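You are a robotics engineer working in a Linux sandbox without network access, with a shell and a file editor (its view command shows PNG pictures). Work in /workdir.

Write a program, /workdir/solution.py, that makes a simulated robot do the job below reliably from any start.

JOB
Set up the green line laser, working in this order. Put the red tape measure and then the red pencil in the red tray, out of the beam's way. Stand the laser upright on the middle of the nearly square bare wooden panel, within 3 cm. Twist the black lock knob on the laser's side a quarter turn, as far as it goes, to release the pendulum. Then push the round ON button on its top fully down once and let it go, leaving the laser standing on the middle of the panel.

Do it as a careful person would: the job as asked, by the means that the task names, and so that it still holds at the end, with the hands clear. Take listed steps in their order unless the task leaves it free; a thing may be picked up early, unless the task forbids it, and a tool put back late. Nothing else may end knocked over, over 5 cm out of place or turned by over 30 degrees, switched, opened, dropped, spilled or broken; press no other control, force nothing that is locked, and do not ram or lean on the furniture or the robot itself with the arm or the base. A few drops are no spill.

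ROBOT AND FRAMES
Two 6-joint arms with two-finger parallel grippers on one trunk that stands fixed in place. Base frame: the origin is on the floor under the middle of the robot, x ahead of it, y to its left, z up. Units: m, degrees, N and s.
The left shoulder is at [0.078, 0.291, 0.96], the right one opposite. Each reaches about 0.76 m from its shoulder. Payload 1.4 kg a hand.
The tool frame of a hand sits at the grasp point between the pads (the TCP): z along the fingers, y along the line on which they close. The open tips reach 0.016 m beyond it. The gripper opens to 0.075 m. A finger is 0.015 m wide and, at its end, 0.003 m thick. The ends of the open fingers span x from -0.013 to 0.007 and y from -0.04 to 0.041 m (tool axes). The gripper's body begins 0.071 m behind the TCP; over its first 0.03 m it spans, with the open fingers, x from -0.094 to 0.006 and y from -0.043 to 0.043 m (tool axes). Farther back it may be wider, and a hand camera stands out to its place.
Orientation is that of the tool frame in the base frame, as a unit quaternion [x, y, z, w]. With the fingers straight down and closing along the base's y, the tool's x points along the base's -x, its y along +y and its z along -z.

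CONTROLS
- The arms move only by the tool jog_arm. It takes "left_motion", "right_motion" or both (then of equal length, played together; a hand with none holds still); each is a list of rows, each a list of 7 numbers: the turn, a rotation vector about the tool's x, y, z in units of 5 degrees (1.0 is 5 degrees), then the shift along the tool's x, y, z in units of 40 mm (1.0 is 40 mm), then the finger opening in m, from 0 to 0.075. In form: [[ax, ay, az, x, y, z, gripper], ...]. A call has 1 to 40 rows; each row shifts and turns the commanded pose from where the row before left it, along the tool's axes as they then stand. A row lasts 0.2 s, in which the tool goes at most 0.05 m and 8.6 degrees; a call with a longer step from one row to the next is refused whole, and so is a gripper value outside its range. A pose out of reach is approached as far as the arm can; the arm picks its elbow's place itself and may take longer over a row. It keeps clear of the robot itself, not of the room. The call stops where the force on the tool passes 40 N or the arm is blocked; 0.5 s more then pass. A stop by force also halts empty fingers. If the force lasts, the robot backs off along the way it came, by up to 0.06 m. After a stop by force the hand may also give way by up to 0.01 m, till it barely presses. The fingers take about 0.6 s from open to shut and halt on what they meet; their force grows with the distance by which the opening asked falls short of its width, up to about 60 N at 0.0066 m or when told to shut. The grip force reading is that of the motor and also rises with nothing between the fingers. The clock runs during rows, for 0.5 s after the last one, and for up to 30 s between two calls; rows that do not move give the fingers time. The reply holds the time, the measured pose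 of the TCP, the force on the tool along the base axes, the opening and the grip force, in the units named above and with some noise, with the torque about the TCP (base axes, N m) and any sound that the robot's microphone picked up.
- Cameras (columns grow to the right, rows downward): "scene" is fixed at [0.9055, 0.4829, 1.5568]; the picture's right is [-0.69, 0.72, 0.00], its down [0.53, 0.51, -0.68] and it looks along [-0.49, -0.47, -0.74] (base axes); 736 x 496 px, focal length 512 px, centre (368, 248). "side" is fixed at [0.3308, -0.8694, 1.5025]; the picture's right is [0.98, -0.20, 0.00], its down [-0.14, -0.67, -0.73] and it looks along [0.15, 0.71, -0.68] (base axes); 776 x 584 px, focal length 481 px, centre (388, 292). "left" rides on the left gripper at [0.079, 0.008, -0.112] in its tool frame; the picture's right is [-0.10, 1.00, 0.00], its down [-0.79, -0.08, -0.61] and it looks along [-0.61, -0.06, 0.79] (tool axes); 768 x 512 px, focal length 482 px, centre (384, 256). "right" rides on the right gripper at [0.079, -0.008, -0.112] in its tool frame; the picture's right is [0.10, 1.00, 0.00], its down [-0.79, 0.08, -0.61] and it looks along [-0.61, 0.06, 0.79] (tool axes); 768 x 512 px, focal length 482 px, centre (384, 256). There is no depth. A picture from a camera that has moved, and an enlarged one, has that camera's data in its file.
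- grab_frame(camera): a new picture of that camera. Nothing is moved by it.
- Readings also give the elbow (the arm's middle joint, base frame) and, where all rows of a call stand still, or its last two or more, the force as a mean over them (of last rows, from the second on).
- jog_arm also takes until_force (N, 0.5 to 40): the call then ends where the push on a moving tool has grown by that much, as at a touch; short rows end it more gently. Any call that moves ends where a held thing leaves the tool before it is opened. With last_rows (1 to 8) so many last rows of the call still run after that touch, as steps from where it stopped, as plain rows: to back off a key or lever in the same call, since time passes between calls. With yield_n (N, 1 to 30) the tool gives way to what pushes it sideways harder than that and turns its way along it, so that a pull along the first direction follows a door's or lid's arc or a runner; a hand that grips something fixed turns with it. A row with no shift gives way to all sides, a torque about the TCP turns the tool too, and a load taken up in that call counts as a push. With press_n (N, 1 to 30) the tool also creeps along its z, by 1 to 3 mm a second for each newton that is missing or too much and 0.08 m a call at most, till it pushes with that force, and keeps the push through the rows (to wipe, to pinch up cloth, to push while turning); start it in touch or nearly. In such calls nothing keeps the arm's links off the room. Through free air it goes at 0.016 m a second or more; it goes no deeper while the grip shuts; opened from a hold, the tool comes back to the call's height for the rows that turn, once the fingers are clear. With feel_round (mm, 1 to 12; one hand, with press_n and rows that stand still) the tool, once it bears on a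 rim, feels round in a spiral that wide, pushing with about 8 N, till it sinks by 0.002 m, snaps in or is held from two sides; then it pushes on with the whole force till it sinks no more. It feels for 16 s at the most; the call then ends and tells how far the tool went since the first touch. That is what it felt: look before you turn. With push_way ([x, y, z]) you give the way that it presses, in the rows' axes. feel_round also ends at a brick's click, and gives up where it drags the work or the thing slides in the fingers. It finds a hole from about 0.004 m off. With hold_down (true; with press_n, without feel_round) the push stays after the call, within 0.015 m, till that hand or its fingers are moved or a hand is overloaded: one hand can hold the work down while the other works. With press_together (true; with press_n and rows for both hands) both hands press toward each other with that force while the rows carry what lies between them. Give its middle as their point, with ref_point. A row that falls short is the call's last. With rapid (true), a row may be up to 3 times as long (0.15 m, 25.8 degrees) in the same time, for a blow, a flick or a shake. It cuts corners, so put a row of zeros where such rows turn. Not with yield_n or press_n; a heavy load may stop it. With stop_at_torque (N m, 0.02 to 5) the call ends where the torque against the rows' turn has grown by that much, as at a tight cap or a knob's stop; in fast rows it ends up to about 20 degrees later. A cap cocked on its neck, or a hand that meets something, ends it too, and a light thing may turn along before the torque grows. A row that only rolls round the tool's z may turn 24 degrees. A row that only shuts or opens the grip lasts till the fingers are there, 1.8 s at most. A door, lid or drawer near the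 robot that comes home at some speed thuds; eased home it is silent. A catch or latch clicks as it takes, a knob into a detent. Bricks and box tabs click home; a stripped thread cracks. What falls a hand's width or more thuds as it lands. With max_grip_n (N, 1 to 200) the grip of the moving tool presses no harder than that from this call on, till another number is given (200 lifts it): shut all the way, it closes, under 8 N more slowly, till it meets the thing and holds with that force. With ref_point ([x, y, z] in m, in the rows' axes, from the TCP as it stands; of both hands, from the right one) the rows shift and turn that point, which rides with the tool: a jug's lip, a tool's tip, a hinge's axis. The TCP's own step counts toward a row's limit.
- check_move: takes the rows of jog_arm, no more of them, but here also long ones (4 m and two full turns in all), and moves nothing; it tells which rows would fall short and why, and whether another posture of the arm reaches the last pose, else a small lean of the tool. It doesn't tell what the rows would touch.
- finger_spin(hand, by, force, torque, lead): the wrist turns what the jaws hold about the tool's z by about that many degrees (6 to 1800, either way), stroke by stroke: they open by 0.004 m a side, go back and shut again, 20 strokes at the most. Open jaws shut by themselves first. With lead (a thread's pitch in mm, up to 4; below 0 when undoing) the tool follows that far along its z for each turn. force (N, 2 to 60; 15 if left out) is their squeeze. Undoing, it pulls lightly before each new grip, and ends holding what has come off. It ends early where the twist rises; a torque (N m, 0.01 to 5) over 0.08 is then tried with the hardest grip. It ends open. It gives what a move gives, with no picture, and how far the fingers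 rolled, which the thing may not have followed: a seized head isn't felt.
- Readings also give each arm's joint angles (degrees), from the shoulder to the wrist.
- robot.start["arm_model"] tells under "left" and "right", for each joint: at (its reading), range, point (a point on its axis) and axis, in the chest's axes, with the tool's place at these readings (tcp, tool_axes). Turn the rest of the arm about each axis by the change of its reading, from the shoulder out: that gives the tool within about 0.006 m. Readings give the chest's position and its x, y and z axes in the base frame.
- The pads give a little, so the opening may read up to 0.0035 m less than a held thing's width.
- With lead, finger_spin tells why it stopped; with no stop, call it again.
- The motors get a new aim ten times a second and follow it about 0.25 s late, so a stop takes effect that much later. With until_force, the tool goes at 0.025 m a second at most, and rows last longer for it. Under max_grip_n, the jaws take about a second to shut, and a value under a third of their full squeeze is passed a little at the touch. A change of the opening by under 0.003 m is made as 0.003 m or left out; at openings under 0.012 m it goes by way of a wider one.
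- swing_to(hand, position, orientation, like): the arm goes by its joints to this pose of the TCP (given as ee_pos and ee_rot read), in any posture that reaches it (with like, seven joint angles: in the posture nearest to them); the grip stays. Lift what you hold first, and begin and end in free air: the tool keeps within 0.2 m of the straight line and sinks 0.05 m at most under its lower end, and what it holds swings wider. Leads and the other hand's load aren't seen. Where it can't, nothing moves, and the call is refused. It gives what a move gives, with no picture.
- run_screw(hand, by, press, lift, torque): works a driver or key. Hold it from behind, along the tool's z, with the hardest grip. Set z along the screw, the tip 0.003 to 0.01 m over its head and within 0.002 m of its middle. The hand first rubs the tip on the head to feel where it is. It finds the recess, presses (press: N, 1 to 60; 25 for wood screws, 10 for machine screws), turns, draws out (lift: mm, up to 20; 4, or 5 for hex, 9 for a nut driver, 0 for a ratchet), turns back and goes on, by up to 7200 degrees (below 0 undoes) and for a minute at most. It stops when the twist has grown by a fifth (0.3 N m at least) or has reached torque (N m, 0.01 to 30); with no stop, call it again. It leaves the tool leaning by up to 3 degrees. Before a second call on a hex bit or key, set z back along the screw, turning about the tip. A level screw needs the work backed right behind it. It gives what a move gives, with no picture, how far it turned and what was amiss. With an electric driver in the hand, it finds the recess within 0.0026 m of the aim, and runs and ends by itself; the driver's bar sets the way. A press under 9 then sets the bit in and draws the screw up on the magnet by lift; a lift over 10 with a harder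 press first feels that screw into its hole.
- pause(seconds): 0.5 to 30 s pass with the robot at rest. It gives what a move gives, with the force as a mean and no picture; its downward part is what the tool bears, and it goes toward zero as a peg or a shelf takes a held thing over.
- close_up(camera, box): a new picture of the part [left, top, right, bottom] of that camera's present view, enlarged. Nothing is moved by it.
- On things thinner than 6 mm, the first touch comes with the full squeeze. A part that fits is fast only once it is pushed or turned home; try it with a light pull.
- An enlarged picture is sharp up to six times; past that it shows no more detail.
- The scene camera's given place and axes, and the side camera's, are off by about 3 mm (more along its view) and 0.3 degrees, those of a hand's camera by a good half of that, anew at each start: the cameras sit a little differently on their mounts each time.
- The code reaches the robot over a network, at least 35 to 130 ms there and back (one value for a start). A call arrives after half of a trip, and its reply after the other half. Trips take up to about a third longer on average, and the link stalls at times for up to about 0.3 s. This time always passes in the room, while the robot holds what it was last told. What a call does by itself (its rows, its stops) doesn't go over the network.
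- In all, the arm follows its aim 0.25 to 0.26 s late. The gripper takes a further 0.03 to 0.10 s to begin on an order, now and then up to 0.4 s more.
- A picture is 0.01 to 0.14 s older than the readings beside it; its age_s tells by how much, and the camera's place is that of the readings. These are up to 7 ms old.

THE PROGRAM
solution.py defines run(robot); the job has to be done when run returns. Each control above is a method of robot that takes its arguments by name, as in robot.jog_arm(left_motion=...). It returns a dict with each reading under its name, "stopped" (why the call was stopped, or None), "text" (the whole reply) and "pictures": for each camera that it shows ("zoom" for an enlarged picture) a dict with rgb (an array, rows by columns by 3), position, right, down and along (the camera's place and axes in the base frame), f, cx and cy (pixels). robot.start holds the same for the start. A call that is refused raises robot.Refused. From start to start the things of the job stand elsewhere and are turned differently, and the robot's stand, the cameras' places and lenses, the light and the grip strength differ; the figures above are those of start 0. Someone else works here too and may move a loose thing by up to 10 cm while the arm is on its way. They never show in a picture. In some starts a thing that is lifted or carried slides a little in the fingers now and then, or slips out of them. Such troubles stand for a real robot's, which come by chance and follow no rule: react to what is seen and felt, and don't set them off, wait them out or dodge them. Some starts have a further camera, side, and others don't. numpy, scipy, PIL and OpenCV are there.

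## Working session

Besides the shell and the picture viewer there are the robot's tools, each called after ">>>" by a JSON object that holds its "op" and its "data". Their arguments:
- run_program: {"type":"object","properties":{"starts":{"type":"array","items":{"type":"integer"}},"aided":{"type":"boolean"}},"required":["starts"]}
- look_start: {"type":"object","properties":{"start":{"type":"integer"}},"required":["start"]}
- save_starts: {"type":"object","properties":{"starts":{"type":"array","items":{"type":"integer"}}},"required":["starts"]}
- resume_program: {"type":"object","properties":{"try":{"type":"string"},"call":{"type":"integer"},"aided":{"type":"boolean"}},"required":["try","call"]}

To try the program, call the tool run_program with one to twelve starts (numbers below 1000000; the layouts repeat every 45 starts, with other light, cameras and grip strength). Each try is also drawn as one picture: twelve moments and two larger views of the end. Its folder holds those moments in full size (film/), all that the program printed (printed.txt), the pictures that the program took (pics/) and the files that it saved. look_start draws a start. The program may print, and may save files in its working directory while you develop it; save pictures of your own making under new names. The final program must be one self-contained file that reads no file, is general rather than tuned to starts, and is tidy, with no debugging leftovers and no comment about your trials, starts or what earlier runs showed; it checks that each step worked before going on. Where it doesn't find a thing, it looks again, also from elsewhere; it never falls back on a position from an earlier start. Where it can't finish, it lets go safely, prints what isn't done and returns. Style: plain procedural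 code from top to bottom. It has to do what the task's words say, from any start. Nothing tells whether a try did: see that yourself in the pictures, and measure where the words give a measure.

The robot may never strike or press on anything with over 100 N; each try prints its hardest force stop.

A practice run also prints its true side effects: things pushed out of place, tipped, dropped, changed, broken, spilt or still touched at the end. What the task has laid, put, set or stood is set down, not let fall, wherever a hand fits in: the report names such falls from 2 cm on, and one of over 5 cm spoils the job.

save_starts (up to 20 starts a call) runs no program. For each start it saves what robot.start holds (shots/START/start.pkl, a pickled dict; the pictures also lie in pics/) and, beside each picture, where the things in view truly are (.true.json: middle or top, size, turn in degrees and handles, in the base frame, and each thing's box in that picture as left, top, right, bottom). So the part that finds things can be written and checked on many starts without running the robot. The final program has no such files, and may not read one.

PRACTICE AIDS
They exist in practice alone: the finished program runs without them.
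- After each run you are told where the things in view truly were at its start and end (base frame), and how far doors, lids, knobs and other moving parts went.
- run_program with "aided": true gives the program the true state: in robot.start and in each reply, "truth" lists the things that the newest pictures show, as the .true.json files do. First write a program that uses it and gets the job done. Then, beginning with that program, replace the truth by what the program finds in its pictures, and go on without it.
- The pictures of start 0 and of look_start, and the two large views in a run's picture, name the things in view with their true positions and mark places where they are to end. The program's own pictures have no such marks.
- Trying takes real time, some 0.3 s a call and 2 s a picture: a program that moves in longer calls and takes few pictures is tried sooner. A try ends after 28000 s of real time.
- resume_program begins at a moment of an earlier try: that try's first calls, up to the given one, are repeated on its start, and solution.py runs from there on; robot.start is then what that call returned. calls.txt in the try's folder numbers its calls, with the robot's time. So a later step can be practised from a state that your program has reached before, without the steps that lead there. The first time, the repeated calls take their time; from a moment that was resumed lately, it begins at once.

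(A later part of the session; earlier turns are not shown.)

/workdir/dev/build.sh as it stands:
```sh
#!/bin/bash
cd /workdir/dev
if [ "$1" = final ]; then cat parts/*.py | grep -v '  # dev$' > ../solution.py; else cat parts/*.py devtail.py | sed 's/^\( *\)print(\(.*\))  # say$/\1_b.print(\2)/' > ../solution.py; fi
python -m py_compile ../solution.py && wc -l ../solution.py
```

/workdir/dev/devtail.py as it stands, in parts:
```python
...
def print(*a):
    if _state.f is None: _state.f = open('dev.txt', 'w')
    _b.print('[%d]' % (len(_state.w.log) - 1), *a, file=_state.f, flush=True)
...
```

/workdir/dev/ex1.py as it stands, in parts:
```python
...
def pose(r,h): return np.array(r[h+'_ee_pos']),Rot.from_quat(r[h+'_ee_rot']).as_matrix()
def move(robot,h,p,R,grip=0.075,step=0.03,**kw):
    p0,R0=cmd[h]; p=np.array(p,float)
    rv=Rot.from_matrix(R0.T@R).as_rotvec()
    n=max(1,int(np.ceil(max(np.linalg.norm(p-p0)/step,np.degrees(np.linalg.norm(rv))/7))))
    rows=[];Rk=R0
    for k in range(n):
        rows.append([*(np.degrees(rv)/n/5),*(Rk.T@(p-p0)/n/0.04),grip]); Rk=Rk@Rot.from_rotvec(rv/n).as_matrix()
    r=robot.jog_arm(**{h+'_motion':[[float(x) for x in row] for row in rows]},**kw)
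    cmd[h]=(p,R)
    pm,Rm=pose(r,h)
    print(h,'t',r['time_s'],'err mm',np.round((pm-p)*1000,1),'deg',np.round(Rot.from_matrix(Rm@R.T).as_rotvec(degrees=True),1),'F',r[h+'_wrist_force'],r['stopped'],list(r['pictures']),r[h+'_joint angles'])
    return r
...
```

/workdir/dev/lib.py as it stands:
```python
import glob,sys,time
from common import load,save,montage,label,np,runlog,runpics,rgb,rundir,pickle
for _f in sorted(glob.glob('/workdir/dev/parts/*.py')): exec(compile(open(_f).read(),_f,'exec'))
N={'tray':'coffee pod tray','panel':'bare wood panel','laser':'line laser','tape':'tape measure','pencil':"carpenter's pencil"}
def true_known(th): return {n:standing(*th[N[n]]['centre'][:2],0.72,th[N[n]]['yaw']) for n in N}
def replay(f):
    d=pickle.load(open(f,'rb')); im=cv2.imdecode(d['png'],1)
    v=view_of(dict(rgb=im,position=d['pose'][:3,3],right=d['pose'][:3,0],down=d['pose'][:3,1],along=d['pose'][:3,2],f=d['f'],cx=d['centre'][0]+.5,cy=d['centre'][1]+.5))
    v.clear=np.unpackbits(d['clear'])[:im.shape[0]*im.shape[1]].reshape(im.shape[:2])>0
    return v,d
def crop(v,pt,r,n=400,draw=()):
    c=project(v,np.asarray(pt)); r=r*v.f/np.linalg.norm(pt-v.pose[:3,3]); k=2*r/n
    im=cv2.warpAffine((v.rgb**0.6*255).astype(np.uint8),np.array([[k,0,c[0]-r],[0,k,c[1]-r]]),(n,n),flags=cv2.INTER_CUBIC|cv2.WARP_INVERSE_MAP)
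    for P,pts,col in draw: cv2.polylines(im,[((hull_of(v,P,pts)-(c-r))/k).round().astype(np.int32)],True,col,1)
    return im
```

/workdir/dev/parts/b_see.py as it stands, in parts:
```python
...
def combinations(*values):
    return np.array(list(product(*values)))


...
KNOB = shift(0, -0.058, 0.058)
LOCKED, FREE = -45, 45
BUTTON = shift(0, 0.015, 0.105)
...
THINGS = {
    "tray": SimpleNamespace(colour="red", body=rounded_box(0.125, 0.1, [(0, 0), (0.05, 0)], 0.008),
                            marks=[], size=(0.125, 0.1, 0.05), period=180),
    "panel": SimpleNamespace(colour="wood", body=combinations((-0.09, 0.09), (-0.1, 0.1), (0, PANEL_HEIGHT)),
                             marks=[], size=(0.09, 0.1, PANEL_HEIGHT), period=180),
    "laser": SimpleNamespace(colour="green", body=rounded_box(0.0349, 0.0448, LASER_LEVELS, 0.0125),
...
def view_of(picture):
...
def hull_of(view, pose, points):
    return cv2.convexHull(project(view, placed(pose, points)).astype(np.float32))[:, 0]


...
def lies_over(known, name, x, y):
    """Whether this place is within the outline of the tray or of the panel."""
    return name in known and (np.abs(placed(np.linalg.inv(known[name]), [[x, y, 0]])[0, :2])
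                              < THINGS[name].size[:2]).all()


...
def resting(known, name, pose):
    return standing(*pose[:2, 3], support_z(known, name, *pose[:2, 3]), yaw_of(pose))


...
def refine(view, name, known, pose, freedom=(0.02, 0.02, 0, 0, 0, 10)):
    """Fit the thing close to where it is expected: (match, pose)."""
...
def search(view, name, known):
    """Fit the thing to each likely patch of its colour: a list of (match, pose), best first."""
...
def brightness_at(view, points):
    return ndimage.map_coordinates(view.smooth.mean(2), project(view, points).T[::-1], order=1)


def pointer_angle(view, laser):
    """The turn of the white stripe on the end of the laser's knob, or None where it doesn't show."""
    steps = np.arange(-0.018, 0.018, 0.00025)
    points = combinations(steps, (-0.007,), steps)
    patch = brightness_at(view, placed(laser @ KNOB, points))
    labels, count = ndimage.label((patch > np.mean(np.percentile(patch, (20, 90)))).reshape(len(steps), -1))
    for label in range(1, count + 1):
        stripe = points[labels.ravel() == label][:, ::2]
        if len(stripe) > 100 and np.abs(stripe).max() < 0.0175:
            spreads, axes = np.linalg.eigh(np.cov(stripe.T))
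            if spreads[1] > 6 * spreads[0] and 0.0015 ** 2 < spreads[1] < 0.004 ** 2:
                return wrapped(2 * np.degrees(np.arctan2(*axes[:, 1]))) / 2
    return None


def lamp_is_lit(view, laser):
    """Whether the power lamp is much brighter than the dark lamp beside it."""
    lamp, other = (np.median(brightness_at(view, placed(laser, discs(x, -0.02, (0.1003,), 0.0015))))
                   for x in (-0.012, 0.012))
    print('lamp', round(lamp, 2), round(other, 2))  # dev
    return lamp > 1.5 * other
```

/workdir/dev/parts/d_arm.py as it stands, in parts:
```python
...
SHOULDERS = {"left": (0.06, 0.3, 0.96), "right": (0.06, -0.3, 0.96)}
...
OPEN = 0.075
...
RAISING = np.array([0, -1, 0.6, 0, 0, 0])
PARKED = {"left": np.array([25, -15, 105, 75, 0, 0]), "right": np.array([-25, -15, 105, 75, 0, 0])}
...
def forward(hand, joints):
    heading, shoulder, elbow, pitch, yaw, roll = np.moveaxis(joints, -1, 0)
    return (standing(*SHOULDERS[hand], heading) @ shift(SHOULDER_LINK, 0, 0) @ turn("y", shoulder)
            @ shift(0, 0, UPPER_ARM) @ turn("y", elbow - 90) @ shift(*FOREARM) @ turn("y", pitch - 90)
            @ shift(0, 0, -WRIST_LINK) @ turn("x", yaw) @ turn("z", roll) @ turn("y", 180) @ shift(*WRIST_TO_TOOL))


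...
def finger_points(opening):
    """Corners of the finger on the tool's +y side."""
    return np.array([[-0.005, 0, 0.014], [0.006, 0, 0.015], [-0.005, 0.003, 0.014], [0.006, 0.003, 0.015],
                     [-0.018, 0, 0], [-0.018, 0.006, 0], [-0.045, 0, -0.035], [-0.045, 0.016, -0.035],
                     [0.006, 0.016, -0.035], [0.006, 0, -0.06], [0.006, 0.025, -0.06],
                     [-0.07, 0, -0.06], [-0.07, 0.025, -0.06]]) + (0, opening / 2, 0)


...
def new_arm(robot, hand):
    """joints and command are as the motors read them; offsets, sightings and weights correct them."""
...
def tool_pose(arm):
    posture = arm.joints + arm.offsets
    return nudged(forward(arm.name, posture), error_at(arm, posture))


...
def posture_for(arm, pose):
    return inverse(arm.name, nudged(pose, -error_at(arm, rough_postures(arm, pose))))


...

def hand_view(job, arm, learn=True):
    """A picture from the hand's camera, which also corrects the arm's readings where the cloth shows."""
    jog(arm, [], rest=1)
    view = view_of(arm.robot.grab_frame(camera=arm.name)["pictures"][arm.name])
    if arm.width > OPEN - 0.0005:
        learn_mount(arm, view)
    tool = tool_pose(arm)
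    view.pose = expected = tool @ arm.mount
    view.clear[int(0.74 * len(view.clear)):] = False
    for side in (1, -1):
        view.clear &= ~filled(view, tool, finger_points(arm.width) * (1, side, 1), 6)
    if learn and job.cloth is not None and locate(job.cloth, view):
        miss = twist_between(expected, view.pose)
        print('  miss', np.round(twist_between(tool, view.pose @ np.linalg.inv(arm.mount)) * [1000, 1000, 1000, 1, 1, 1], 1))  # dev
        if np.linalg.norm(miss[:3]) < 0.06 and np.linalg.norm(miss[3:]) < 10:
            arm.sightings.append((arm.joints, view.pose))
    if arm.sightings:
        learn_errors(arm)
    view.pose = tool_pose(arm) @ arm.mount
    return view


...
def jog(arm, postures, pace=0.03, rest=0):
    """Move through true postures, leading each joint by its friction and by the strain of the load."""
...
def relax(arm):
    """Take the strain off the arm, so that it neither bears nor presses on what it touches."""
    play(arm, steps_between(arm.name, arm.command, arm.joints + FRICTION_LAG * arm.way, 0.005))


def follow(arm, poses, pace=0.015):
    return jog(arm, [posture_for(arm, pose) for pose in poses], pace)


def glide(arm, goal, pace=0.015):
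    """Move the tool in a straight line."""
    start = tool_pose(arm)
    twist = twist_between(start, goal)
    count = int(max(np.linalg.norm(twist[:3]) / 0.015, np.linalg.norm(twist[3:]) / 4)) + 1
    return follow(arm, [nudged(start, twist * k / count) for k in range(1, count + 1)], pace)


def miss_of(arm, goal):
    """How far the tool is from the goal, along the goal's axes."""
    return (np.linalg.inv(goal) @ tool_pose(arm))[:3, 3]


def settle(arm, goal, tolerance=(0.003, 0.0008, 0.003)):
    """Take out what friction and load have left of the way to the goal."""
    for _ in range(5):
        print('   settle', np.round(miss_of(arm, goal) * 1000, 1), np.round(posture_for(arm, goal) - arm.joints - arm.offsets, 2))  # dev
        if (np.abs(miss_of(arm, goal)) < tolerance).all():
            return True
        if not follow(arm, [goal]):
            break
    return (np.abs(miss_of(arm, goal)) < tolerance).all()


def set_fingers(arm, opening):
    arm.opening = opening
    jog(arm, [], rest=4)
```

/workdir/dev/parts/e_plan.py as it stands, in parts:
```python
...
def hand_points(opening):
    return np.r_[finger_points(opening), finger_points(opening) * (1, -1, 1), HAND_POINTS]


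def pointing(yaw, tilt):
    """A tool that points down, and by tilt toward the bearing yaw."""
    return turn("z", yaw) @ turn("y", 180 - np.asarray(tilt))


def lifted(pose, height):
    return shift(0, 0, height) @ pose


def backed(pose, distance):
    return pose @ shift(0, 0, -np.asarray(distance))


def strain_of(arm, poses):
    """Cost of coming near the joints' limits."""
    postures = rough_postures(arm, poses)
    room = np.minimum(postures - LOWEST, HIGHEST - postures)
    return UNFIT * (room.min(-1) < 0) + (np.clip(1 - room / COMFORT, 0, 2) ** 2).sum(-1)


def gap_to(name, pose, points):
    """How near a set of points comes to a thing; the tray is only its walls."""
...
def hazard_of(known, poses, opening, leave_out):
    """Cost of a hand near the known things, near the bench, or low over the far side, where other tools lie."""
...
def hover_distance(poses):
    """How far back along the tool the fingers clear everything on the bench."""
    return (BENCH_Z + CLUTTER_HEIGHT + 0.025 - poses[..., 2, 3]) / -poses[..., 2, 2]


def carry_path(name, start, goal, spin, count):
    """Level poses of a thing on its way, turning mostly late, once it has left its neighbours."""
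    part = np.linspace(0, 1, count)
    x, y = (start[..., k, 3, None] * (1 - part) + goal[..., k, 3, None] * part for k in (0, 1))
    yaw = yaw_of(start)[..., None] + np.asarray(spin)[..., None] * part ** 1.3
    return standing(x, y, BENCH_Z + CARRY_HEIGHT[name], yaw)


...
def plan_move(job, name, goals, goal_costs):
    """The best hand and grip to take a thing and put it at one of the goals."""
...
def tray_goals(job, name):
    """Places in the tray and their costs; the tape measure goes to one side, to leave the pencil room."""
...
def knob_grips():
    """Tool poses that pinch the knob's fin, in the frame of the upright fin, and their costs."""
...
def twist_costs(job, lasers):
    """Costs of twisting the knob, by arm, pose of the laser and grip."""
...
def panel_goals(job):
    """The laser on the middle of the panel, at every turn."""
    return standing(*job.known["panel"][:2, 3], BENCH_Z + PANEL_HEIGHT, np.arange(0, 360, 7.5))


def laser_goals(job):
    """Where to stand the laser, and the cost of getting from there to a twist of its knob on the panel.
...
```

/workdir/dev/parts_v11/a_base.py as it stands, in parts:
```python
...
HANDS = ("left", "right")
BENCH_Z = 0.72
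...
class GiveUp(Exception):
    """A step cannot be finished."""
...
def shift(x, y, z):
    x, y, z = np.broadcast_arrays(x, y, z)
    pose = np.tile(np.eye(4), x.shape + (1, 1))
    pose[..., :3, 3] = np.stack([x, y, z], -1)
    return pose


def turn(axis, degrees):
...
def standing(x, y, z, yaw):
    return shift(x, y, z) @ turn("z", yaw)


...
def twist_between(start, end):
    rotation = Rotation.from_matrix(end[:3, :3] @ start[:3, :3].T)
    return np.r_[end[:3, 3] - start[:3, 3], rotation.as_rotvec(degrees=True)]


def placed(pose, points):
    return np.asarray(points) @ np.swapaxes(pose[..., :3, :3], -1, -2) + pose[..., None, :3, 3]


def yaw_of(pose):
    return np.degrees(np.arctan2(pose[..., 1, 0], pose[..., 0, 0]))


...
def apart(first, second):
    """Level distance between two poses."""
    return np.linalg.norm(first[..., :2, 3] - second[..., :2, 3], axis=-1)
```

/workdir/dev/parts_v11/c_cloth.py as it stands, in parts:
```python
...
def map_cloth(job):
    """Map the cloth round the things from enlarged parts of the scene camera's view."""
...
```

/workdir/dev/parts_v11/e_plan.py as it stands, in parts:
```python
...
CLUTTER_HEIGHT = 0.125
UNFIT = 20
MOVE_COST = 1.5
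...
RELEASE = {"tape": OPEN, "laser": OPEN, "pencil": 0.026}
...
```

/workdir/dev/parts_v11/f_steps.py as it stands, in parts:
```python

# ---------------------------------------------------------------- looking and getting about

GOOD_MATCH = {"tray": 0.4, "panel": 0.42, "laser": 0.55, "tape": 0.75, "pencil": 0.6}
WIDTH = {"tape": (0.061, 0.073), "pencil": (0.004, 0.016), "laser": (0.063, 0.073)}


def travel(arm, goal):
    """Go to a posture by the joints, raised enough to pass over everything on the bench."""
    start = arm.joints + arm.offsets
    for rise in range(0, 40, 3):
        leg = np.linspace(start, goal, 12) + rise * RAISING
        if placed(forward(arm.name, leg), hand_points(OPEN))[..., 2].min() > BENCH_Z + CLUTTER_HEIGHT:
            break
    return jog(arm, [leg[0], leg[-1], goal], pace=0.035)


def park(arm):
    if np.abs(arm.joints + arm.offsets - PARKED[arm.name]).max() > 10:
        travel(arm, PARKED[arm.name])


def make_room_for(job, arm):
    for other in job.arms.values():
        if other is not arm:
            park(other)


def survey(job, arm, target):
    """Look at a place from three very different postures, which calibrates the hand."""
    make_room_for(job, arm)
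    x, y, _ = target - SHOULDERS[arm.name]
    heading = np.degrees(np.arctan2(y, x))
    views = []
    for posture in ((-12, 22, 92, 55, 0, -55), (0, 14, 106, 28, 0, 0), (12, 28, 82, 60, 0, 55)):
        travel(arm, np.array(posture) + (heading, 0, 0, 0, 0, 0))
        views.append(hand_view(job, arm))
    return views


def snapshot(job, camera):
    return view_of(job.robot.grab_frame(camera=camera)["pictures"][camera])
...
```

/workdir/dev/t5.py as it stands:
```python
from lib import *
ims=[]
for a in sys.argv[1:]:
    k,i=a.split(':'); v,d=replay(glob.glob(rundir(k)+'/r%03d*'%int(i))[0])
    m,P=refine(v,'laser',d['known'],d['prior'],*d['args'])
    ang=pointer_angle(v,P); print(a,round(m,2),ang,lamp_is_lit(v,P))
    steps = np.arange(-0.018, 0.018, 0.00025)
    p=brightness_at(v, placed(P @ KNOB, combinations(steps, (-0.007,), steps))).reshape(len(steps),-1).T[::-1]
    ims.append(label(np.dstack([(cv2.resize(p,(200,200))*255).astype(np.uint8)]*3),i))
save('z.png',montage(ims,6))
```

View /workdir/dev/z.png

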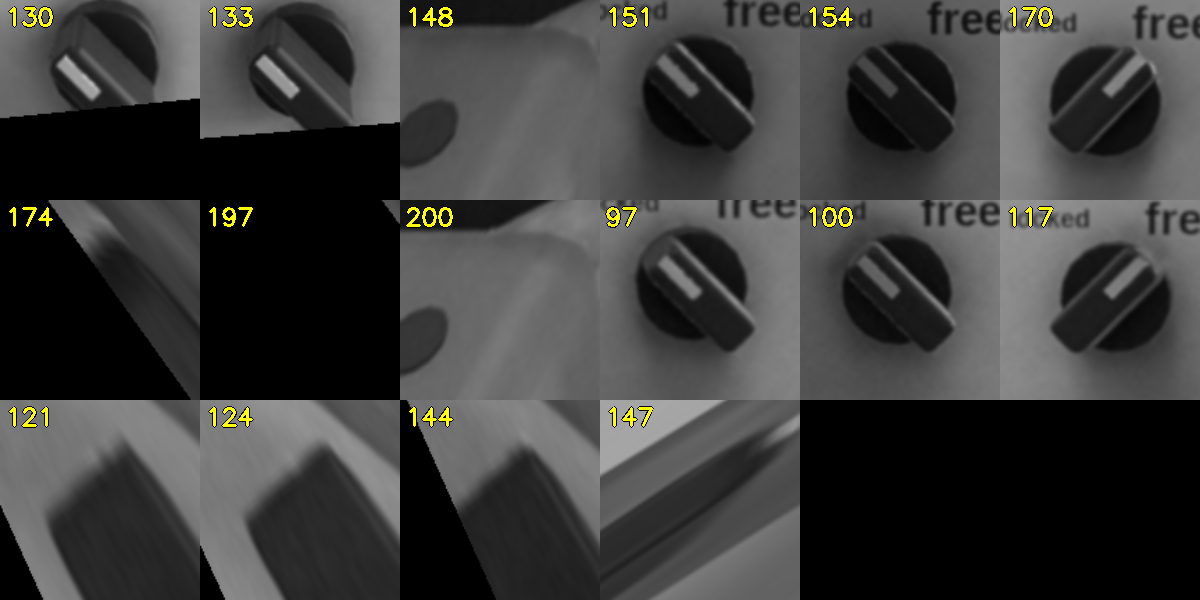

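```bash
cd /workdir/dev && export OMP_NUM_THREADS=1 && cat > ed.py <<'E'
def sub(f,a,b,n=1):
    s=open(f).read(); assert s.count(a)>=1,(f,a); open(f,'w').write(s.replace(a,b) if n==0 else s.replace(a,b,n))
def between(f,a,b,new):
    s=open(f).read(); i=s.index(a); j=s.index(b,i) if b else len(s); open(f,'w').write(s[:i]+new+s[j:])
A,B,C,D,P,F=['/workdir/dev/parts/'+n+'.py' for n in 'a_base b_see c_cloth d_arm e_plan f_steps'.split()]
E
python - <<'E'
from ed import *
between(B,'def pointer_angle','def lamp_is_lit','''def fin_angle(view, laser):
    """The turn of the knob's fin from upright, by the way that most edges on it run."""
    steps = np.linspace(-0.01, 0.01, 81)
    points = combinations(steps, (-0.007,), steps)
    along_x, along_z = np.gradient(brightness_at(view, placed(laser @ KNOB, points)).reshape(81, 81))
    strength = np.hypot(along_x, along_z) * (np.hypot(steps[:, None], steps) < 0.008)
    angles = np.arange(-90, 90)
    skew = np.arctan2(-along_z, along_x)[..., None] - np.radians(angles)
    return angles[(strength[..., None] * np.cos(skew) ** 60).sum((0, 1)).argmax()]


''')
between(F,'\n\n# ----',None,'''

# ---------------------------------------------------------------- looking and getting about

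GOOD_MATCH = {"tray": 0.4, "panel": 0.42, "laser": 0.55, "tape": 0.75, "pencil": 0.6}


def travel(arm, goal):
    """Go to a posture by the joints, raised enough to pass over everything on the bench."""
    start = arm.joints + arm.offsets
    for rise in range(0, 40, 3):
        leg = np.linspace(start, goal, 12) + rise * RAISING
        if placed(forward(arm.name, leg), hand_points(OPEN))[..., 2].min() > BENCH_Z + CLUTTER_HEIGHT:
            break
    return jog(arm, [leg[0], leg[-1], goal], pace=0.035)


def park(job, but=None):
    for arm in job.arms.values():
        if arm is not but and np.abs(arm.joints + arm.offsets - PARKED[arm.name]).max() > 10:
            travel(arm, PARKED[arm.name])


def survey(job, arm, target):
    """Look at a place from three very different postures, which calibrates the hand."""
    park(job, but=arm)
    x, y, _ = target - SHOULDERS[arm.name]
    heading = np.degrees(np.arctan2(y, x))
    views = []
    for posture in ((-12, 22, 92, 55, 0, -55), (0, 14, 106, 28, 0, 0), (12, 28, 82, 60, 0, 55)):
        travel(arm, np.array(posture) + (heading, 0, 0, 0, 0, 0))
        views.append(hand_view(job, arm))
    return views


def snapshot(job, camera):
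    return view_of(job.robot.grab_frame(camera=camera)["pictures"][camera])


def close_view(job, camera, name, pose):
    """An enlarged picture of a thing's place from a fixed camera."""
    view = job.cameras[camera]
    size = np.array(view.clear.shape[::-1])
    pixels = hull_of(view, pose, THINGS[name].body)
    half = size * np.clip(0.7 * (np.ptp(pixels, axis=0) / size).max(), 0.1, 0.5)
    middle = np.clip((pixels.min(0) + pixels.max(0)) / 2, half, size - half)
    box = np.r_[np.ceil(middle - half), np.floor(middle + half)].astype(int)
    return view_of(job.robot.close_up(camera=camera, box=box.tolist())["pictures"]["zoom"])


def confirm(job, view, name, pose, least=1.0):
    """Note the thing's place if the view shows it near this pose."""
    before = pose  # dev
    match, pose = refine(view, name, job.known, resting(job.known, name, pose),
                         (0.02, 0.02, 0.001 * (name == "laser"), 0, 0, 10))
    print('confirm', name, 'f%.0f' % view.f, round(match, 2), (twist_between(before, pose) * [1000, 1000, 1000, 1, 1, 1]).round(1)[[0, 1, 2, 5]], pose[:3, 3].round(4), yaw_of(pose).round(1))  # dev
    if match > least * GOOD_MATCH[name]:
        job.known[name] = pose
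    return match > least * GOOD_MATCH[name]


def find_from_afar(job, name):
    return any(confirm(job, close_view(job, camera, name, pose), name, pose) for camera in job.cameras
               for _, pose in search(snapshot(job, camera), name, job.known)[:2])


def find_by_hand(job, name):
    return any(confirm(job, view, name, pose) for arm, bearing in product(job.arms.values(), (0, -35))
               for view in survey(job, arm, placed(standing(*SHOULDERS[arm.name], bearing), [[1, 0, 0]])[0])
               for _, pose in search(view, name, job.known)[:1])


def find(job, name):
    """Look for a thing where it was, then everywhere, then with the arms out of the way, then with the hands."""
    last = job.known.pop(name, None)
    if last is not None and confirm(job, close_view(job, "scene", name, last), name, last):
        return
    if find_from_afar(job, name):
        return
    park(job)
    if not find_from_afar(job, name) and not find_by_hand(job, name):
        raise GiveUp(f"the {name} is nowhere to be seen")


def spot(job, arm, name):
    """Measure a thing from the hand: the view, or None if the thing isn't about where it was thought to be."""
    before = job.known[name]
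    view = hand_view(job, arm)
    if confirm(job, view, name, before, 0.8):
        change = twist_between(before, job.known[name])
        if np.linalg.norm(change[:3]) < 0.025 and np.linalg.norm(change[3:]) < 15:
            return view
    return None


def back_out(arm, distance):
    glide(arm, backed(tool_pose(arm), distance), 0.01)


def approach(job, arm, name, aim, far, near, opening):
    """Close in on a tool pose that is given in the thing's frame, from far to near behind it.

    The thing is measured anew on the way. Gives the last view, or None if the thing has moved.
    """
    park(job, but=arm)
    arm.opening = OPEN
    if not travel(arm, posture_for(arm, job.known[name] @ backed(aim, far))) or not spot(job, arm, name):
        return None
    for distance in (near + 0.015, near):
        view = glide(arm, job.known[name] @ backed(aim, distance)) and spot(job, arm, name)
        if not view:
            back_out(arm, far - distance)
            return None
    set_fingers(arm, opening)
    settle(arm, job.known[name] @ backed(aim, near))
    return view


# ---------------------------------------------------------------- taking and putting

WIDTH = {"tape": (0.061, 0.073), "pencil": (0.004, 0.016), "laser": (0.063, 0.073), "fin": (0.004, 0.0105)}


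def clear_distance(name, grip):
    """How far back along the tool the fingers are just clear of the thing."""
    distances = np.arange(0.02, 0.15, 0.004)
    gaps = gap_to(name, np.eye(4), placed(backed(grip, distances), finger_points(0)))
    return distances[np.argmax(gaps > 0.006)]


def holds(arm, name):
    return arm.opening == 0 and WIDTH[name][0] < arm.width < WIDTH[name][1]


def pinch(arm, name, aim):
    """Move in and shut the fingers. Tells whether they hold the thing; if not, they are opened and drawn back."""
    start, opening = tool_pose(arm), arm.opening
    if glide(arm, aim, 0.006) and miss_of(arm, aim)[2] > -0.008:
        settle(arm, aim, (0.003, 0.002, 0.002), tries=2)
        set_fingers(arm, 0)
        print('width', name, arm.width, (miss_of(arm, aim) * 1000).round(1))  # dev
        if holds(arm, name):
            return True
        set_fingers(arm, opening)
    print('pinch failed', (miss_of(arm, aim) * 1000).round(1))  # dev
    relax(arm)
    glide(arm, backed(start, 0.02), 0.01)
    return False


def check_hold(job, name, plan):
    """See how the laser hangs in the fingers, in case it has slid. Tells whether the thing is still held."""
    if name == "laser" and holds(plan.arm, name):
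        view = hand_view(job, plan.arm)
        tool = tool_pose(plan.arm)
        match, pose = refine(view, name, job.known, tool @ np.linalg.inv(plan.hold), (0.01, 0.01, 0.015, 5, 5, 2))
        print('hold', round(match, 2), (twist_between(tool @ np.linalg.inv(plan.hold), pose) * [1000, 1000, 1000, 1, 1, 1]).round(1), plan.arm.width)  # dev
        if match > GOOD_MATCH[name]:
            plan.hold = np.linalg.inv(pose) @ tool
    return holds(plan.arm, name)


def carry(job, name, plan):
    """Lift the held thing and carry it to above its goal. Tells whether it is still held."""
    arm = plan.arm
    path = carry_path(name, job.known[name] @ plan.aim @ np.linalg.inv(plan.hold), plan.goal, plan.spin, 25)
    if not glide(arm, path[0] @ plan.hold, 0.008) or not check_hold(job, name, plan):
        return False
    settle(arm, path[0] @ plan.hold, (0.004,) * 3)
    if not holds(arm, name) or not follow(arm, path[1:] @ plan.hold, 0.02) or not check_hold(job, name, plan):
        return False
    print('carried', arm.width, (miss_of(arm, path[-1] @ plan.hold) * 1000).round(1))  # dev
    settle(arm, path[-1] @ plan.hold, (0.003,) * 3)
    return holds(arm, name)


def put_down(name, plan):
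    """Lower the thing till it bears its own weight. Tells whether it was held up to then."""
    arm, goal = plan.arm, plan.goal @ plan.hold
    arrived = glide(arm, lifted(goal, 0.012), 0.01) and glide(arm, lifted(goal, -0.004), 0.004) and holds(arm, name)
    print('down', (twist_between(goal, tool_pose(arm)) * [1000, 1000, 1000, 1, 1, 1]).round(1), arm.reply[arm.name + "_wrist_force"], arm.width)  # dev
    relax(arm)
    print('relaxed', (twist_between(goal, tool_pose(arm)) * [1000, 1000, 1000, 1, 1, 1]).round(1), arm.reply[arm.name + "_wrist_force"])  # dev
    return arrived


def let_go(arm, name):
    """Open the fingers and draw them clear. What they still hold is first lowered till it rests on something."""
    if arm.opening == 0 and arm.width > 0.003:
        glide(arm, lifted(tool_pose(arm), -0.004), 0.004)
    set_fingers(arm, RELEASE[name])
    glide(arm, lifted(tool_pose(arm), 0.06), 0.01)


def move(job, name, goals, goal_costs):
    """One go at moving a thing to the best of the goals. Gives the arm that set it down there, or None."""
    plan = plan_move(job, name, goals, goal_costs)
    arm = plan.arm
    print('plan', name, arm.name, round(plan.cost, 1), round(plan.spin), plan.goal[:3, 3].round(3))  # dev
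    if plan.cost > UNFIT:
        raise GiveUp(f"the {name} is out of reach")
    far, near = hover_distance(job.known[name] @ plan.aim), clear_distance(name, plan.aim)
    if not (approach(job, arm, name, plan.aim, far, near, plan.opening) and pinch(arm, name, job.known[name] @ plan.aim)):
        return None
    arrived = carry(job, name, plan) and put_down(name, plan)
    if not arrived and holds(arm, name):
        lower_to_rest(job, arm)
    job.known[name] = tool_pose(arm) @ np.linalg.inv(plan.hold)
    set_fingers(arm, RELEASE[name])
    glide(arm, backed(tool_pose(arm), near + 0.02) if name == "laser" else lifted(tool_pose(arm), 0.06), 0.01)
    return arm if arrived else None


def lower_to_rest(job, arm):
    """Lower what the hand holds till it rests on something."""
    for _ in range(12):
        goal = lifted(tool_pose(arm), -0.015)
        if not glide(arm, goal, 0.005) or tool_pose(arm)[2, 3] > goal[2, 3] + 0.008:
            break
    relax(arm)


# ---------------------------------------------------------------- the steps

TRIES = 8
CENTRED = 0.015


def stow(job, name):
    """Put a thing in the tray."""
    for _ in range(TRIES):
        find(job, "tray")
        find(job, name)
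        arm = move(job, name, *tray_goals(job, name))
        if arm:
            set_fingers(arm, OPEN)
            spot(job, arm, name)
            close_view(job, "scene", "tray", job.known["tray"])
            if lies_over(job.known, "tray", *job.known[name][:2, 3]):
                return
    raise GiveUp(f"the {name} could not be put in the tray")


def off_centre(job):
    return apart(job.known["laser"], job.known["panel"])


def stand_laser(job, for_twist=False):
    """See that the laser stands on the middle of the panel; for a twist, with its knob toward a hand."""
    for _ in range(TRIES):
        park(job)
        find(job, "panel")
        find(job, "laser")
        laser = job.known["laser"]
        goals, costs = laser_goals(job) if for_twist else (panel_goals(job), np.zeros(len(panel_goals(job))))
        print('off centre', off_centre(job).round(4))  # dev
        if off_centre(job) < CENTRED and not (for_twist and twist_costs(job, laser[None]).min()
                                              > min(plan_move(job, "laser", goals, costs).cost + MOVE_COST, UNFIT)):
            return
        move(job, "laser", goals, costs)
    raise GiveUp("the laser could not be stood on the middle of the panel")


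def twist(job):
    """One go at twisting the knob to its stop. Tells whether it is seen there."""
    costs = twist_costs(job, job.known["laser"][None])[:, 0]
    hand, choice = np.unravel_index(costs.argmin(), costs.shape)
    arm, grip = job.arms[HANDS[hand]], knob_grips()[0][choice]
    print('twist', arm.name, choice, costs.min())  # dev
    view = approach(job, arm, "laser", KNOB @ turn("y", LOCKED) @ grip, 0.065, 0.022, 0.026)
    if not view:
        return False
    angle = fin_angle(view, job.known["laser"])
    print('fin', angle)  # dev
    path = job.known["laser"] @ KNOB @ turn("y", np.linspace(LOCKED, FREE + 6, 20)) @ grip
    if not pinch(arm, "fin", path[0]):
        return False
    follow(arm, path[1:], 0.012)
    print('turned', (twist_between(path[-1], tool_pose(arm)) * [1000, 1000, 1000, 1, 1, 1]).round(1), arm.width, arm.reply[arm.name + "_wrist_force"], arm.reply[arm.name + "_moment"])  # dev
    set_fingers(arm, 0.03)
    relax(arm)
    back_out(arm, 0.045)
    set_fingers(arm, OPEN)
    view = spot(job, arm, "laser")
    print('fin', view and fin_angle(view, job.known["laser"]))  # dev
    return bool(view) and abs(fin_angle(view, job.known["laser"]) - FREE) < 5


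def press(job):
    """One go at pushing the button down. Tells whether it has clicked or the lamp has come on."""
    yaw, tilt = combinations(range(0, 360, 15), range(0, 46, 5)).T
    grips = BUTTON @ pointing(yaw, tilt) @ shift(-np.minimum(0.0004 * tilt, 0.005), 0, -0.015)
    tools = job.known["laser"] @ grips
    costs = np.array([strain_of(arm, tools) + strain_of(arm, backed(tools, 0.05)) + (tilt / 25) ** 2
                      + hazard_of(job.known, tools, OPEN, ("laser",)) for arm in job.arms.values()])
    hand, choice = np.unravel_index(costs.argmin(), costs.shape)
    arm, grip = job.arms[HANDS[hand]], grips[choice]
    print('press', arm.name, yaw[choice], tilt[choice], costs.min())  # dev
    if not approach(job, arm, "laser", lifted(grip, 0.01), 0.05, 0.008, 0):
        return False
    touch = job.known["laser"] @ grip
    glide(arm, lifted(touch, 0.008), 0.006)
    settle(arm, lifted(touch, 0.008), (0.0015, 0.0015, 0.003))
    arm.clicks = 0
    glide(arm, lifted(touch, -0.012), 0.004)
    for _ in range(3):
        clicked = arm.clicks > 0
        print('pushed', clicked, (twist_between(touch, tool_pose(arm)) * [1000, 1000, 1000, 1, 1, 1]).round(1), arm.reply[arm.name + "_wrist_force"])  # dev
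        glide(arm, lifted(tool_pose(arm), -0.006), 0.004)
        if clicked:
            break
    print('pushed', arm.clicks, (twist_between(touch, tool_pose(arm)) * [1000, 1000, 1000, 1, 1, 1]).round(1), arm.reply[arm.name + "_wrist_force"])  # dev
    relax(arm)
    glide(arm, lifted(touch, 0.035), 0.01)
    set_fingers(arm, OPEN)
    view = spot(job, arm, "laser")
    lit = bool(view) and lamp_is_lit(view, job.known["laser"])
    return arm.clicks > 0 or lit


def work_on_laser(job, action, failure):
    for _ in range(TRIES):
        stand_laser(job, for_twist=action is twist)
        if action(job):
            return
    raise GiveUp(failure)


def run(robot):
    job = SimpleNamespace(robot=robot, known={}, cloth=None, arms={hand: new_arm(robot, hand) for hand in HANDS},
                          cameras={camera: view_of(robot.start["pictures"][camera])
                                   for camera in ("scene", "side") if camera in robot.start["pictures"]})
    try:
        for name in THINGS:
            find(job, name)
        job.laser_home = job.known["laser"]
        map_cloth(job)
        survey(job, job.arms["left"], (job.known["laser"] + job.known["panel"])[:3, 3] / 2)
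        survey(job, job.arms["right"], job.known["tape"][:3, 3])
        stow(job, "tape")
        stow(job, "pencil")
        work_on_laser(job, twist, "the knob could not be twisted")
        work_on_laser(job, press, "the button could not be pushed")
        stand_laser(job)
    except GiveUp as trouble:
        print("Not done:", trouble)  # say
''')
between(F,'def let_go','def move','')
sub(D,'def settle(arm, goal, tolerance=(0.003, 0.0008, 0.003)):','def settle(arm, goal, tolerance=(0.003, 0.0008, 0.003), tries=5):')
sub(D,'for _ in range(5):','for _ in range(tries):')
sub(D,'''    arm.opening = opening
    jog(arm, [], rest=4)''','''    if opening != arm.opening:
        arm.opening = opening
        jog(arm, [], rest=4)''')
sub(D,'def hand_view(job, arm, learn=True):','def hand_view(job, arm):')
sub(D,'if learn and job.cloth','if job.cloth')
sub('t5.py','pointer_angle','fin_angle')
E
python t5.py 11_45:130 11_45:133 11_45:151 11_45:154 11_45:170 11_1:97 11_1:100 11_1:117 | grep -v lamp; ./build.sh
```

```text
11_45:130 0.95 -45 False
11_45:133 0.96 -45 False
11_45:151 0.89 -45 False
11_45:154 0.9 -45 False
11_45:170 0.89 44 False
11_1:97 0.95 -45 False
11_1:100 0.92 -45 False
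11_1:117 0.87 45 False
1283 ../solution.py
```

>>> {"op": "run_program", "data": {"starts": [93,94,104,119]}}

```text
start 93: the program ran to its end; ended at 158 s after 136 calls; force stops 0; side effects: none; picture: runs/012_start93/film.png
truly, at the start (base frame, m): tape measure middle [0.444, -0.167, 0.737], turned 66.0 degrees; coffee pod tray middle [0.524, -0.485, 0.745], turned -107.0 degrees; carpenter's pencil middle [0.579, -0.18, 0.724], turned -90.0 degrees; line laser middle [0.456, 0.372, 0.77], turned 62.0 degrees; bare wood panel middle [0.533, 0.075, 0.729], turned -10.0 degrees; laser pendulum lock middle [0.504, 0.346, 0.778], turned to 0.0 degrees (shut 0.0, open 90.0); line laser power button middle [0.443, 0.379, 0.822], slid to -0.0 (shut 0.0, open 0.004)
truly, at the end (base frame, m): tape measure middle [0.444, -0.167, 0.737], turned 66.0 degrees; coffee pod tray middle [0.524, -0.485, 0.745], turned -107.0 degrees; carpenter's pencil middle [0.579, -0.18, 0.724], turned -90.0 degrees; line laser middle [0.456, 0.372, 0.77], turned 62.0 degrees; bare wood panel middle [0.533, 0.075, 0.729], turned -10.0 degrees; laser pendulum lock middle [0.504, 0.346, 0.778], turned to 0.0 degrees (shut 0.0, open 90.0); line laser power button middle [0.443, 0.379, 0.822], slid to -0.0 (shut 0.0, open 0.004); drywall screw middle [0.725, -0.17, 0.78], slid to 0.0 (shut 0.0, open 0.021); drywall screw middle [0.725, -0.09, 0.78], slid to 0.0 (shut 0.0, open 0.021); battery pack release latch middle [0.702, -0.279, 0.75], turned to -0.0 degrees (shut 0.0, open 14.0); drywall screw middle [0.725, -0.01, 0.78], slid to 0.0 (shut 0.0, open 0.021); battery pack middle [0.706, -0.33, 0.75], turned -90.0 degrees; battery pack test button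 middle [0.684, -0.36, 0.738], slid to -0.0 (shut 0.0, open 0.004); plasterboard screw sample middle [0.77, -0.09, 0.748], turned -90.0 degrees
truly, parts that move: laser pendulum lock turns from 0 (shut) to 90 (open) degrees: 0 at the start, 0 to 0 on the way, 0 at the end; line laser power button slides from 0 (shut) to 4 (open) mm: -0 at the start, -0 to -0 on the way, -0 at the end; cordless orbital sander switch turns from 0 (shut) to 50 (open) degrees: -0 at the start, -0 to -0 on the way, -0 at the end; cordless orbital sander dust fan turns from 0 (shut) to 360 (open) degrees: 0 at the start, 0 to 0 on the way, 0 at the end; drywall screw slides from 0 (shut) to 21 (open) mm: 0 at the start, 0 to 21 on the way, 0 at the end; battery pack test button slides from 0 (shut) to 4 (open) mm: -0 at the start, -0 to -0 on the way, -0 at the end; battery pack release latch turns from 0 (shut) to 14 (open) degrees: -0 at the start, -0 to -0 on the way, -0 at the end; cordless drill driver trigger slides from 0 (shut) to 8 (open) mm: -0 at the start, -0 to -0 on the way, -0 at the end
Not done: the tape could not be put in the tray

start 94: the program ran to its end; ended at 239 s after 175 calls; force stops 0; side effects: none; picture: runs/012_start94/film.png
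truly, at the start (base frame, m): tape measure middle [0.463, -0.24, 0.737], turned 118.0 degrees; coffee pod tray middle [0.494, -0.504, 0.745], turned 125.0 degrees; carpenter's pencil middle [0.608, -0.237, 0.724], turned -114.0 degrees; line laser middle [0.613, 0.19, 0.77], turned -125.0 degrees; bare wood panel middle [0.467, 0.009, 0.729], turned 7.0 degrees; laser pendulum lock middle [0.569, 0.221, 0.778], turned to 0.0 degrees (shut 0.0, open 90.0); line laser power button middle [0.625, 0.181, 0.822], slid to -0.0 (shut 0.0, open 0.004)
truly, at the end (base frame, m): tape measure middle [0.489, -0.55, 0.741], turned 110.0 degrees; coffee pod tray middle [0.494, -0.504, 0.745], turned 125.0 degrees; carpenter's pencil middle [0.515, -0.478, 0.728], turned 125.0 degrees; line laser middle [0.472, 0.002, 0.788], turned -130.0 degrees; bare wood panel middle [0.468, 0.009, 0.729], turned 7.0 degrees; laser pendulum lock middle [0.431, 0.037, 0.796], turned to 90.0 degrees (shut 0.0, open 90.0); line laser power button middle [0.484, -0.007, 0.84], slid to -0.0 (shut 0.0, open 0.004)
truly, parts that move: laser pendulum lock turns from 0 (shut) to 90 (open) degrees: 0 at the start, 0 to 90 on the way, 90 at the end; line laser power button slides from 0 (shut) to 4 (open) mm: -0 at the start, -0 to 4 on the way, -0 at the end; cordless orbital sander switch turns from 0 (shut) to 50 (open) degrees: -0 at the start, -0 to -0 on the way, -0 at the end; cordless orbital sander dust fan turns from 0 (shut) to 360 (open) degrees: 0 at the start, 0 to 0 on the way, 0 at the end; battery pack test button slides from 0 (shut) to 4 (open) mm: -0 at the start, -0 to -0 on the way, -0 at the end; battery pack release latch turns from 0 (shut) to 14 (open) degrees: -0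 at the start, -0 to -0 on the way, -0 at the end; drywall screw slides from 0 (shut) to 21 (open) mm: 0 at the start, 0 to 21 on the way, 0 at the end; cordless drill driver trigger slides from 0 (shut) to 8 (open) mm: -0 at the start, -0 to -0 on the way, -0 at the end

start 104: the program ran to its end; ended at 289 s after 259 calls; force stops 1, the hardest at 40 N; side effects: none; picture: runs/012_start104/film.png
truly, at the start (base frame, m): tape measure middle [0.557, -0.311, 0.737], turned -150.0 degrees; coffee pod tray middle [0.569, -0.5, 0.745], turned 171.0 degrees; carpenter's pencil middle [0.687, -0.142, 0.724], turned 81.0 degrees; line laser middle [0.574, 0.239, 0.77], turned -69.0 degrees; bare wood panel middle [0.531, 0.019, 0.729], turned -173.0 degrees; laser pendulum lock middle [0.523, 0.219, 0.778], turned to 0.0 degrees (shut 0.0, open 90.0); line laser power button middle [0.588, 0.244, 0.822], slid to -0.0 (shut 0.0, open 0.004)
truly, at the end (base frame, m): tape measure middle [0.516, -0.468, 0.741], turned -175.0 degrees; coffee pod tray middle [0.569, -0.5, 0.745], turned 171.0 degrees; carpenter's pencil middle [0.678, -0.06, 0.724], turned 61.0 degrees; line laser middle [0.574, 0.239, 0.77], turned -69.0 degrees; bare wood panel middle [0.531, 0.019, 0.729], turned -173.0 degrees; laser pendulum lock middle [0.523, 0.219, 0.778], turned to 0.0 degrees (shut 0.0, open 90.0); line laser power button middle [0.588, 0.244, 0.822], slid to -0.0 (shut 0.0, open 0.004); drywall screw middle [0.776, -0.14, 0.78], slid to 0.0 (shut 0.0, open 0.021); drywall screw middle [0.775, -0.22, 0.78], slid to 0.0 (shut 0.0, open 0.021); drywall screw middle [0.776, -0.06, 0.78], slid to 0.0 (shut 0.0, open 0.021); plasterboard screw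 sample middle [0.821, -0.14, 0.748], turned -90.0 degrees; battery pack release latch middle [0.752, -0.329, 0.75], turned to -0.0 degrees (shut 0.0, open 14.0); battery pack middle [0.756, -0.38, 0.75], turned -90.0 degrees; cordless orbital sander switch middle [0.74, 0.16, 0.786], turned to -0.0 degrees (shut 0.0, open 50.0); cordless drill driver trigger middle [0.873, -0.4, 0.75], slid to -0.0 (shut 0.0, open 0.008); cordless orbital sander dust fan middle [0.79, 0.16, 0.742], turned to 0.0 degrees (shut 0.0, open 360.0)
truly, parts that move: laser pendulum lock turns from 0 (shut) to 90 (open) degrees: 0 at the start, 0 to 0 on the way, 0 at the end; line laser power button slides from 0 (shut) to 4 (open) mm: -0 at the start, -0 to -0 on the way, -0 at the end; cordless orbital sander switch turns from 0 (shut) to 50 (open) degrees: -0 at the start, -0 to -0 on the way, -0 at the end; cordless orbital sander dust fan turns from 0 (shut) to 360 (open) degrees: 0 at the start, 0 to 0 on the way, 0 at the end; drywall screw slides from 0 (shut) to 21 (open) mm: 0 at the start, 0 to 21 on the way, 0 at the end; battery pack test button slides from 0 (shut) to 4 (open) mm: -0 at the start, -0 to -0 on the way, -0 at the end; battery pack release latch turns from 0 (shut) to 14 (open) degrees: -0 at the start, -0 to -0 on the way, -0 at the end; cordless drill driver trigger slides from 0 (shut) to 8 (open) mm: -0 at the start, -0 to -0 on the way, -0 at the end
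Not done: the pencil could not be put in the tray

start 119: the program ran to its end; ended at 286 s after 206 calls; force stops 0; side effects: none; picture: runs/012_start119/film.png
truly, at the start (base frame, m): tape measure middle [0.529, -0.217, 0.737], turned 139.0 degrees; coffee pod tray middle [0.528, -0.522, 0.745], turned 1.0 degrees; carpenter's pencil middle [0.621, -0.135, 0.724], turned 171.0 degrees; line laser middle [0.503, 0.281, 0.77], turned 75.0 degrees; bare wood panel middle [0.583, 0.074, 0.729], turned 53.0 degrees; laser pendulum lock middle [0.556, 0.267, 0.778], turned to 0.0 degrees (shut 0.0, open 90.0); line laser power button middle [0.489, 0.285, 0.822], slid to -0.0 (shut 0.0, open 0.004)
truly, at the end (base frame, m): tape measure middle [0.566, -0.545, 0.741], turned 167.0 degrees; coffee pod tray middle [0.528, -0.522, 0.745], turned 1.0 degrees; carpenter's pencil middle [0.512, -0.48, 0.728], turned -178.0 degrees; line laser middle [0.581, 0.073, 0.788], turned -75.0 degrees; bare wood panel middle [0.583, 0.074, 0.729], turned 53.0 degrees; laser pendulum lock middle [0.529, 0.059, 0.796], turned to 90.0 degrees (shut 0.0, open 90.0); line laser power button middle [0.596, 0.077, 0.84], slid to -0.0 (shut 0.0, open 0.004)
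truly, parts that move: laser pendulum lock turns from 0 (shut) to 90 (open) degrees: 0 at the start, 0 to 90 on the way, 90 at the end; line laser power button slides from 0 (shut) to 4 (open) mm: -0 at the start, -0 to 4 on the way, -0 at the end; cordless orbital sander switch turns from 0 (shut) to 50 (open) degrees: -0 at the start, -0 to -0 on the way, -0 at the end; cordless orbital sander dust fan turns from 0 (shut) to 360 (open) degrees: 0 at the start, 0 to 0 on the way, 0 at the end; drywall screw slides from 0 (shut) to 21 (open) mm: 0 at the start, 0 to 21 on the way, 21 at the end; battery pack test button slides from 0 (shut) to 4 (open) mm: -0 at the start, -0 to -0 on the way, -0 at the end; battery pack release latch turns from 0 (shut) to 14 (open) degrees: -0 at the start, -0 to -0 on the way, -0 at the end; cordless drill driver trigger slides from 0 (shut) to 8 (open) mm: -0 at the start, -0 to -0 on the way, -0 at the end
```

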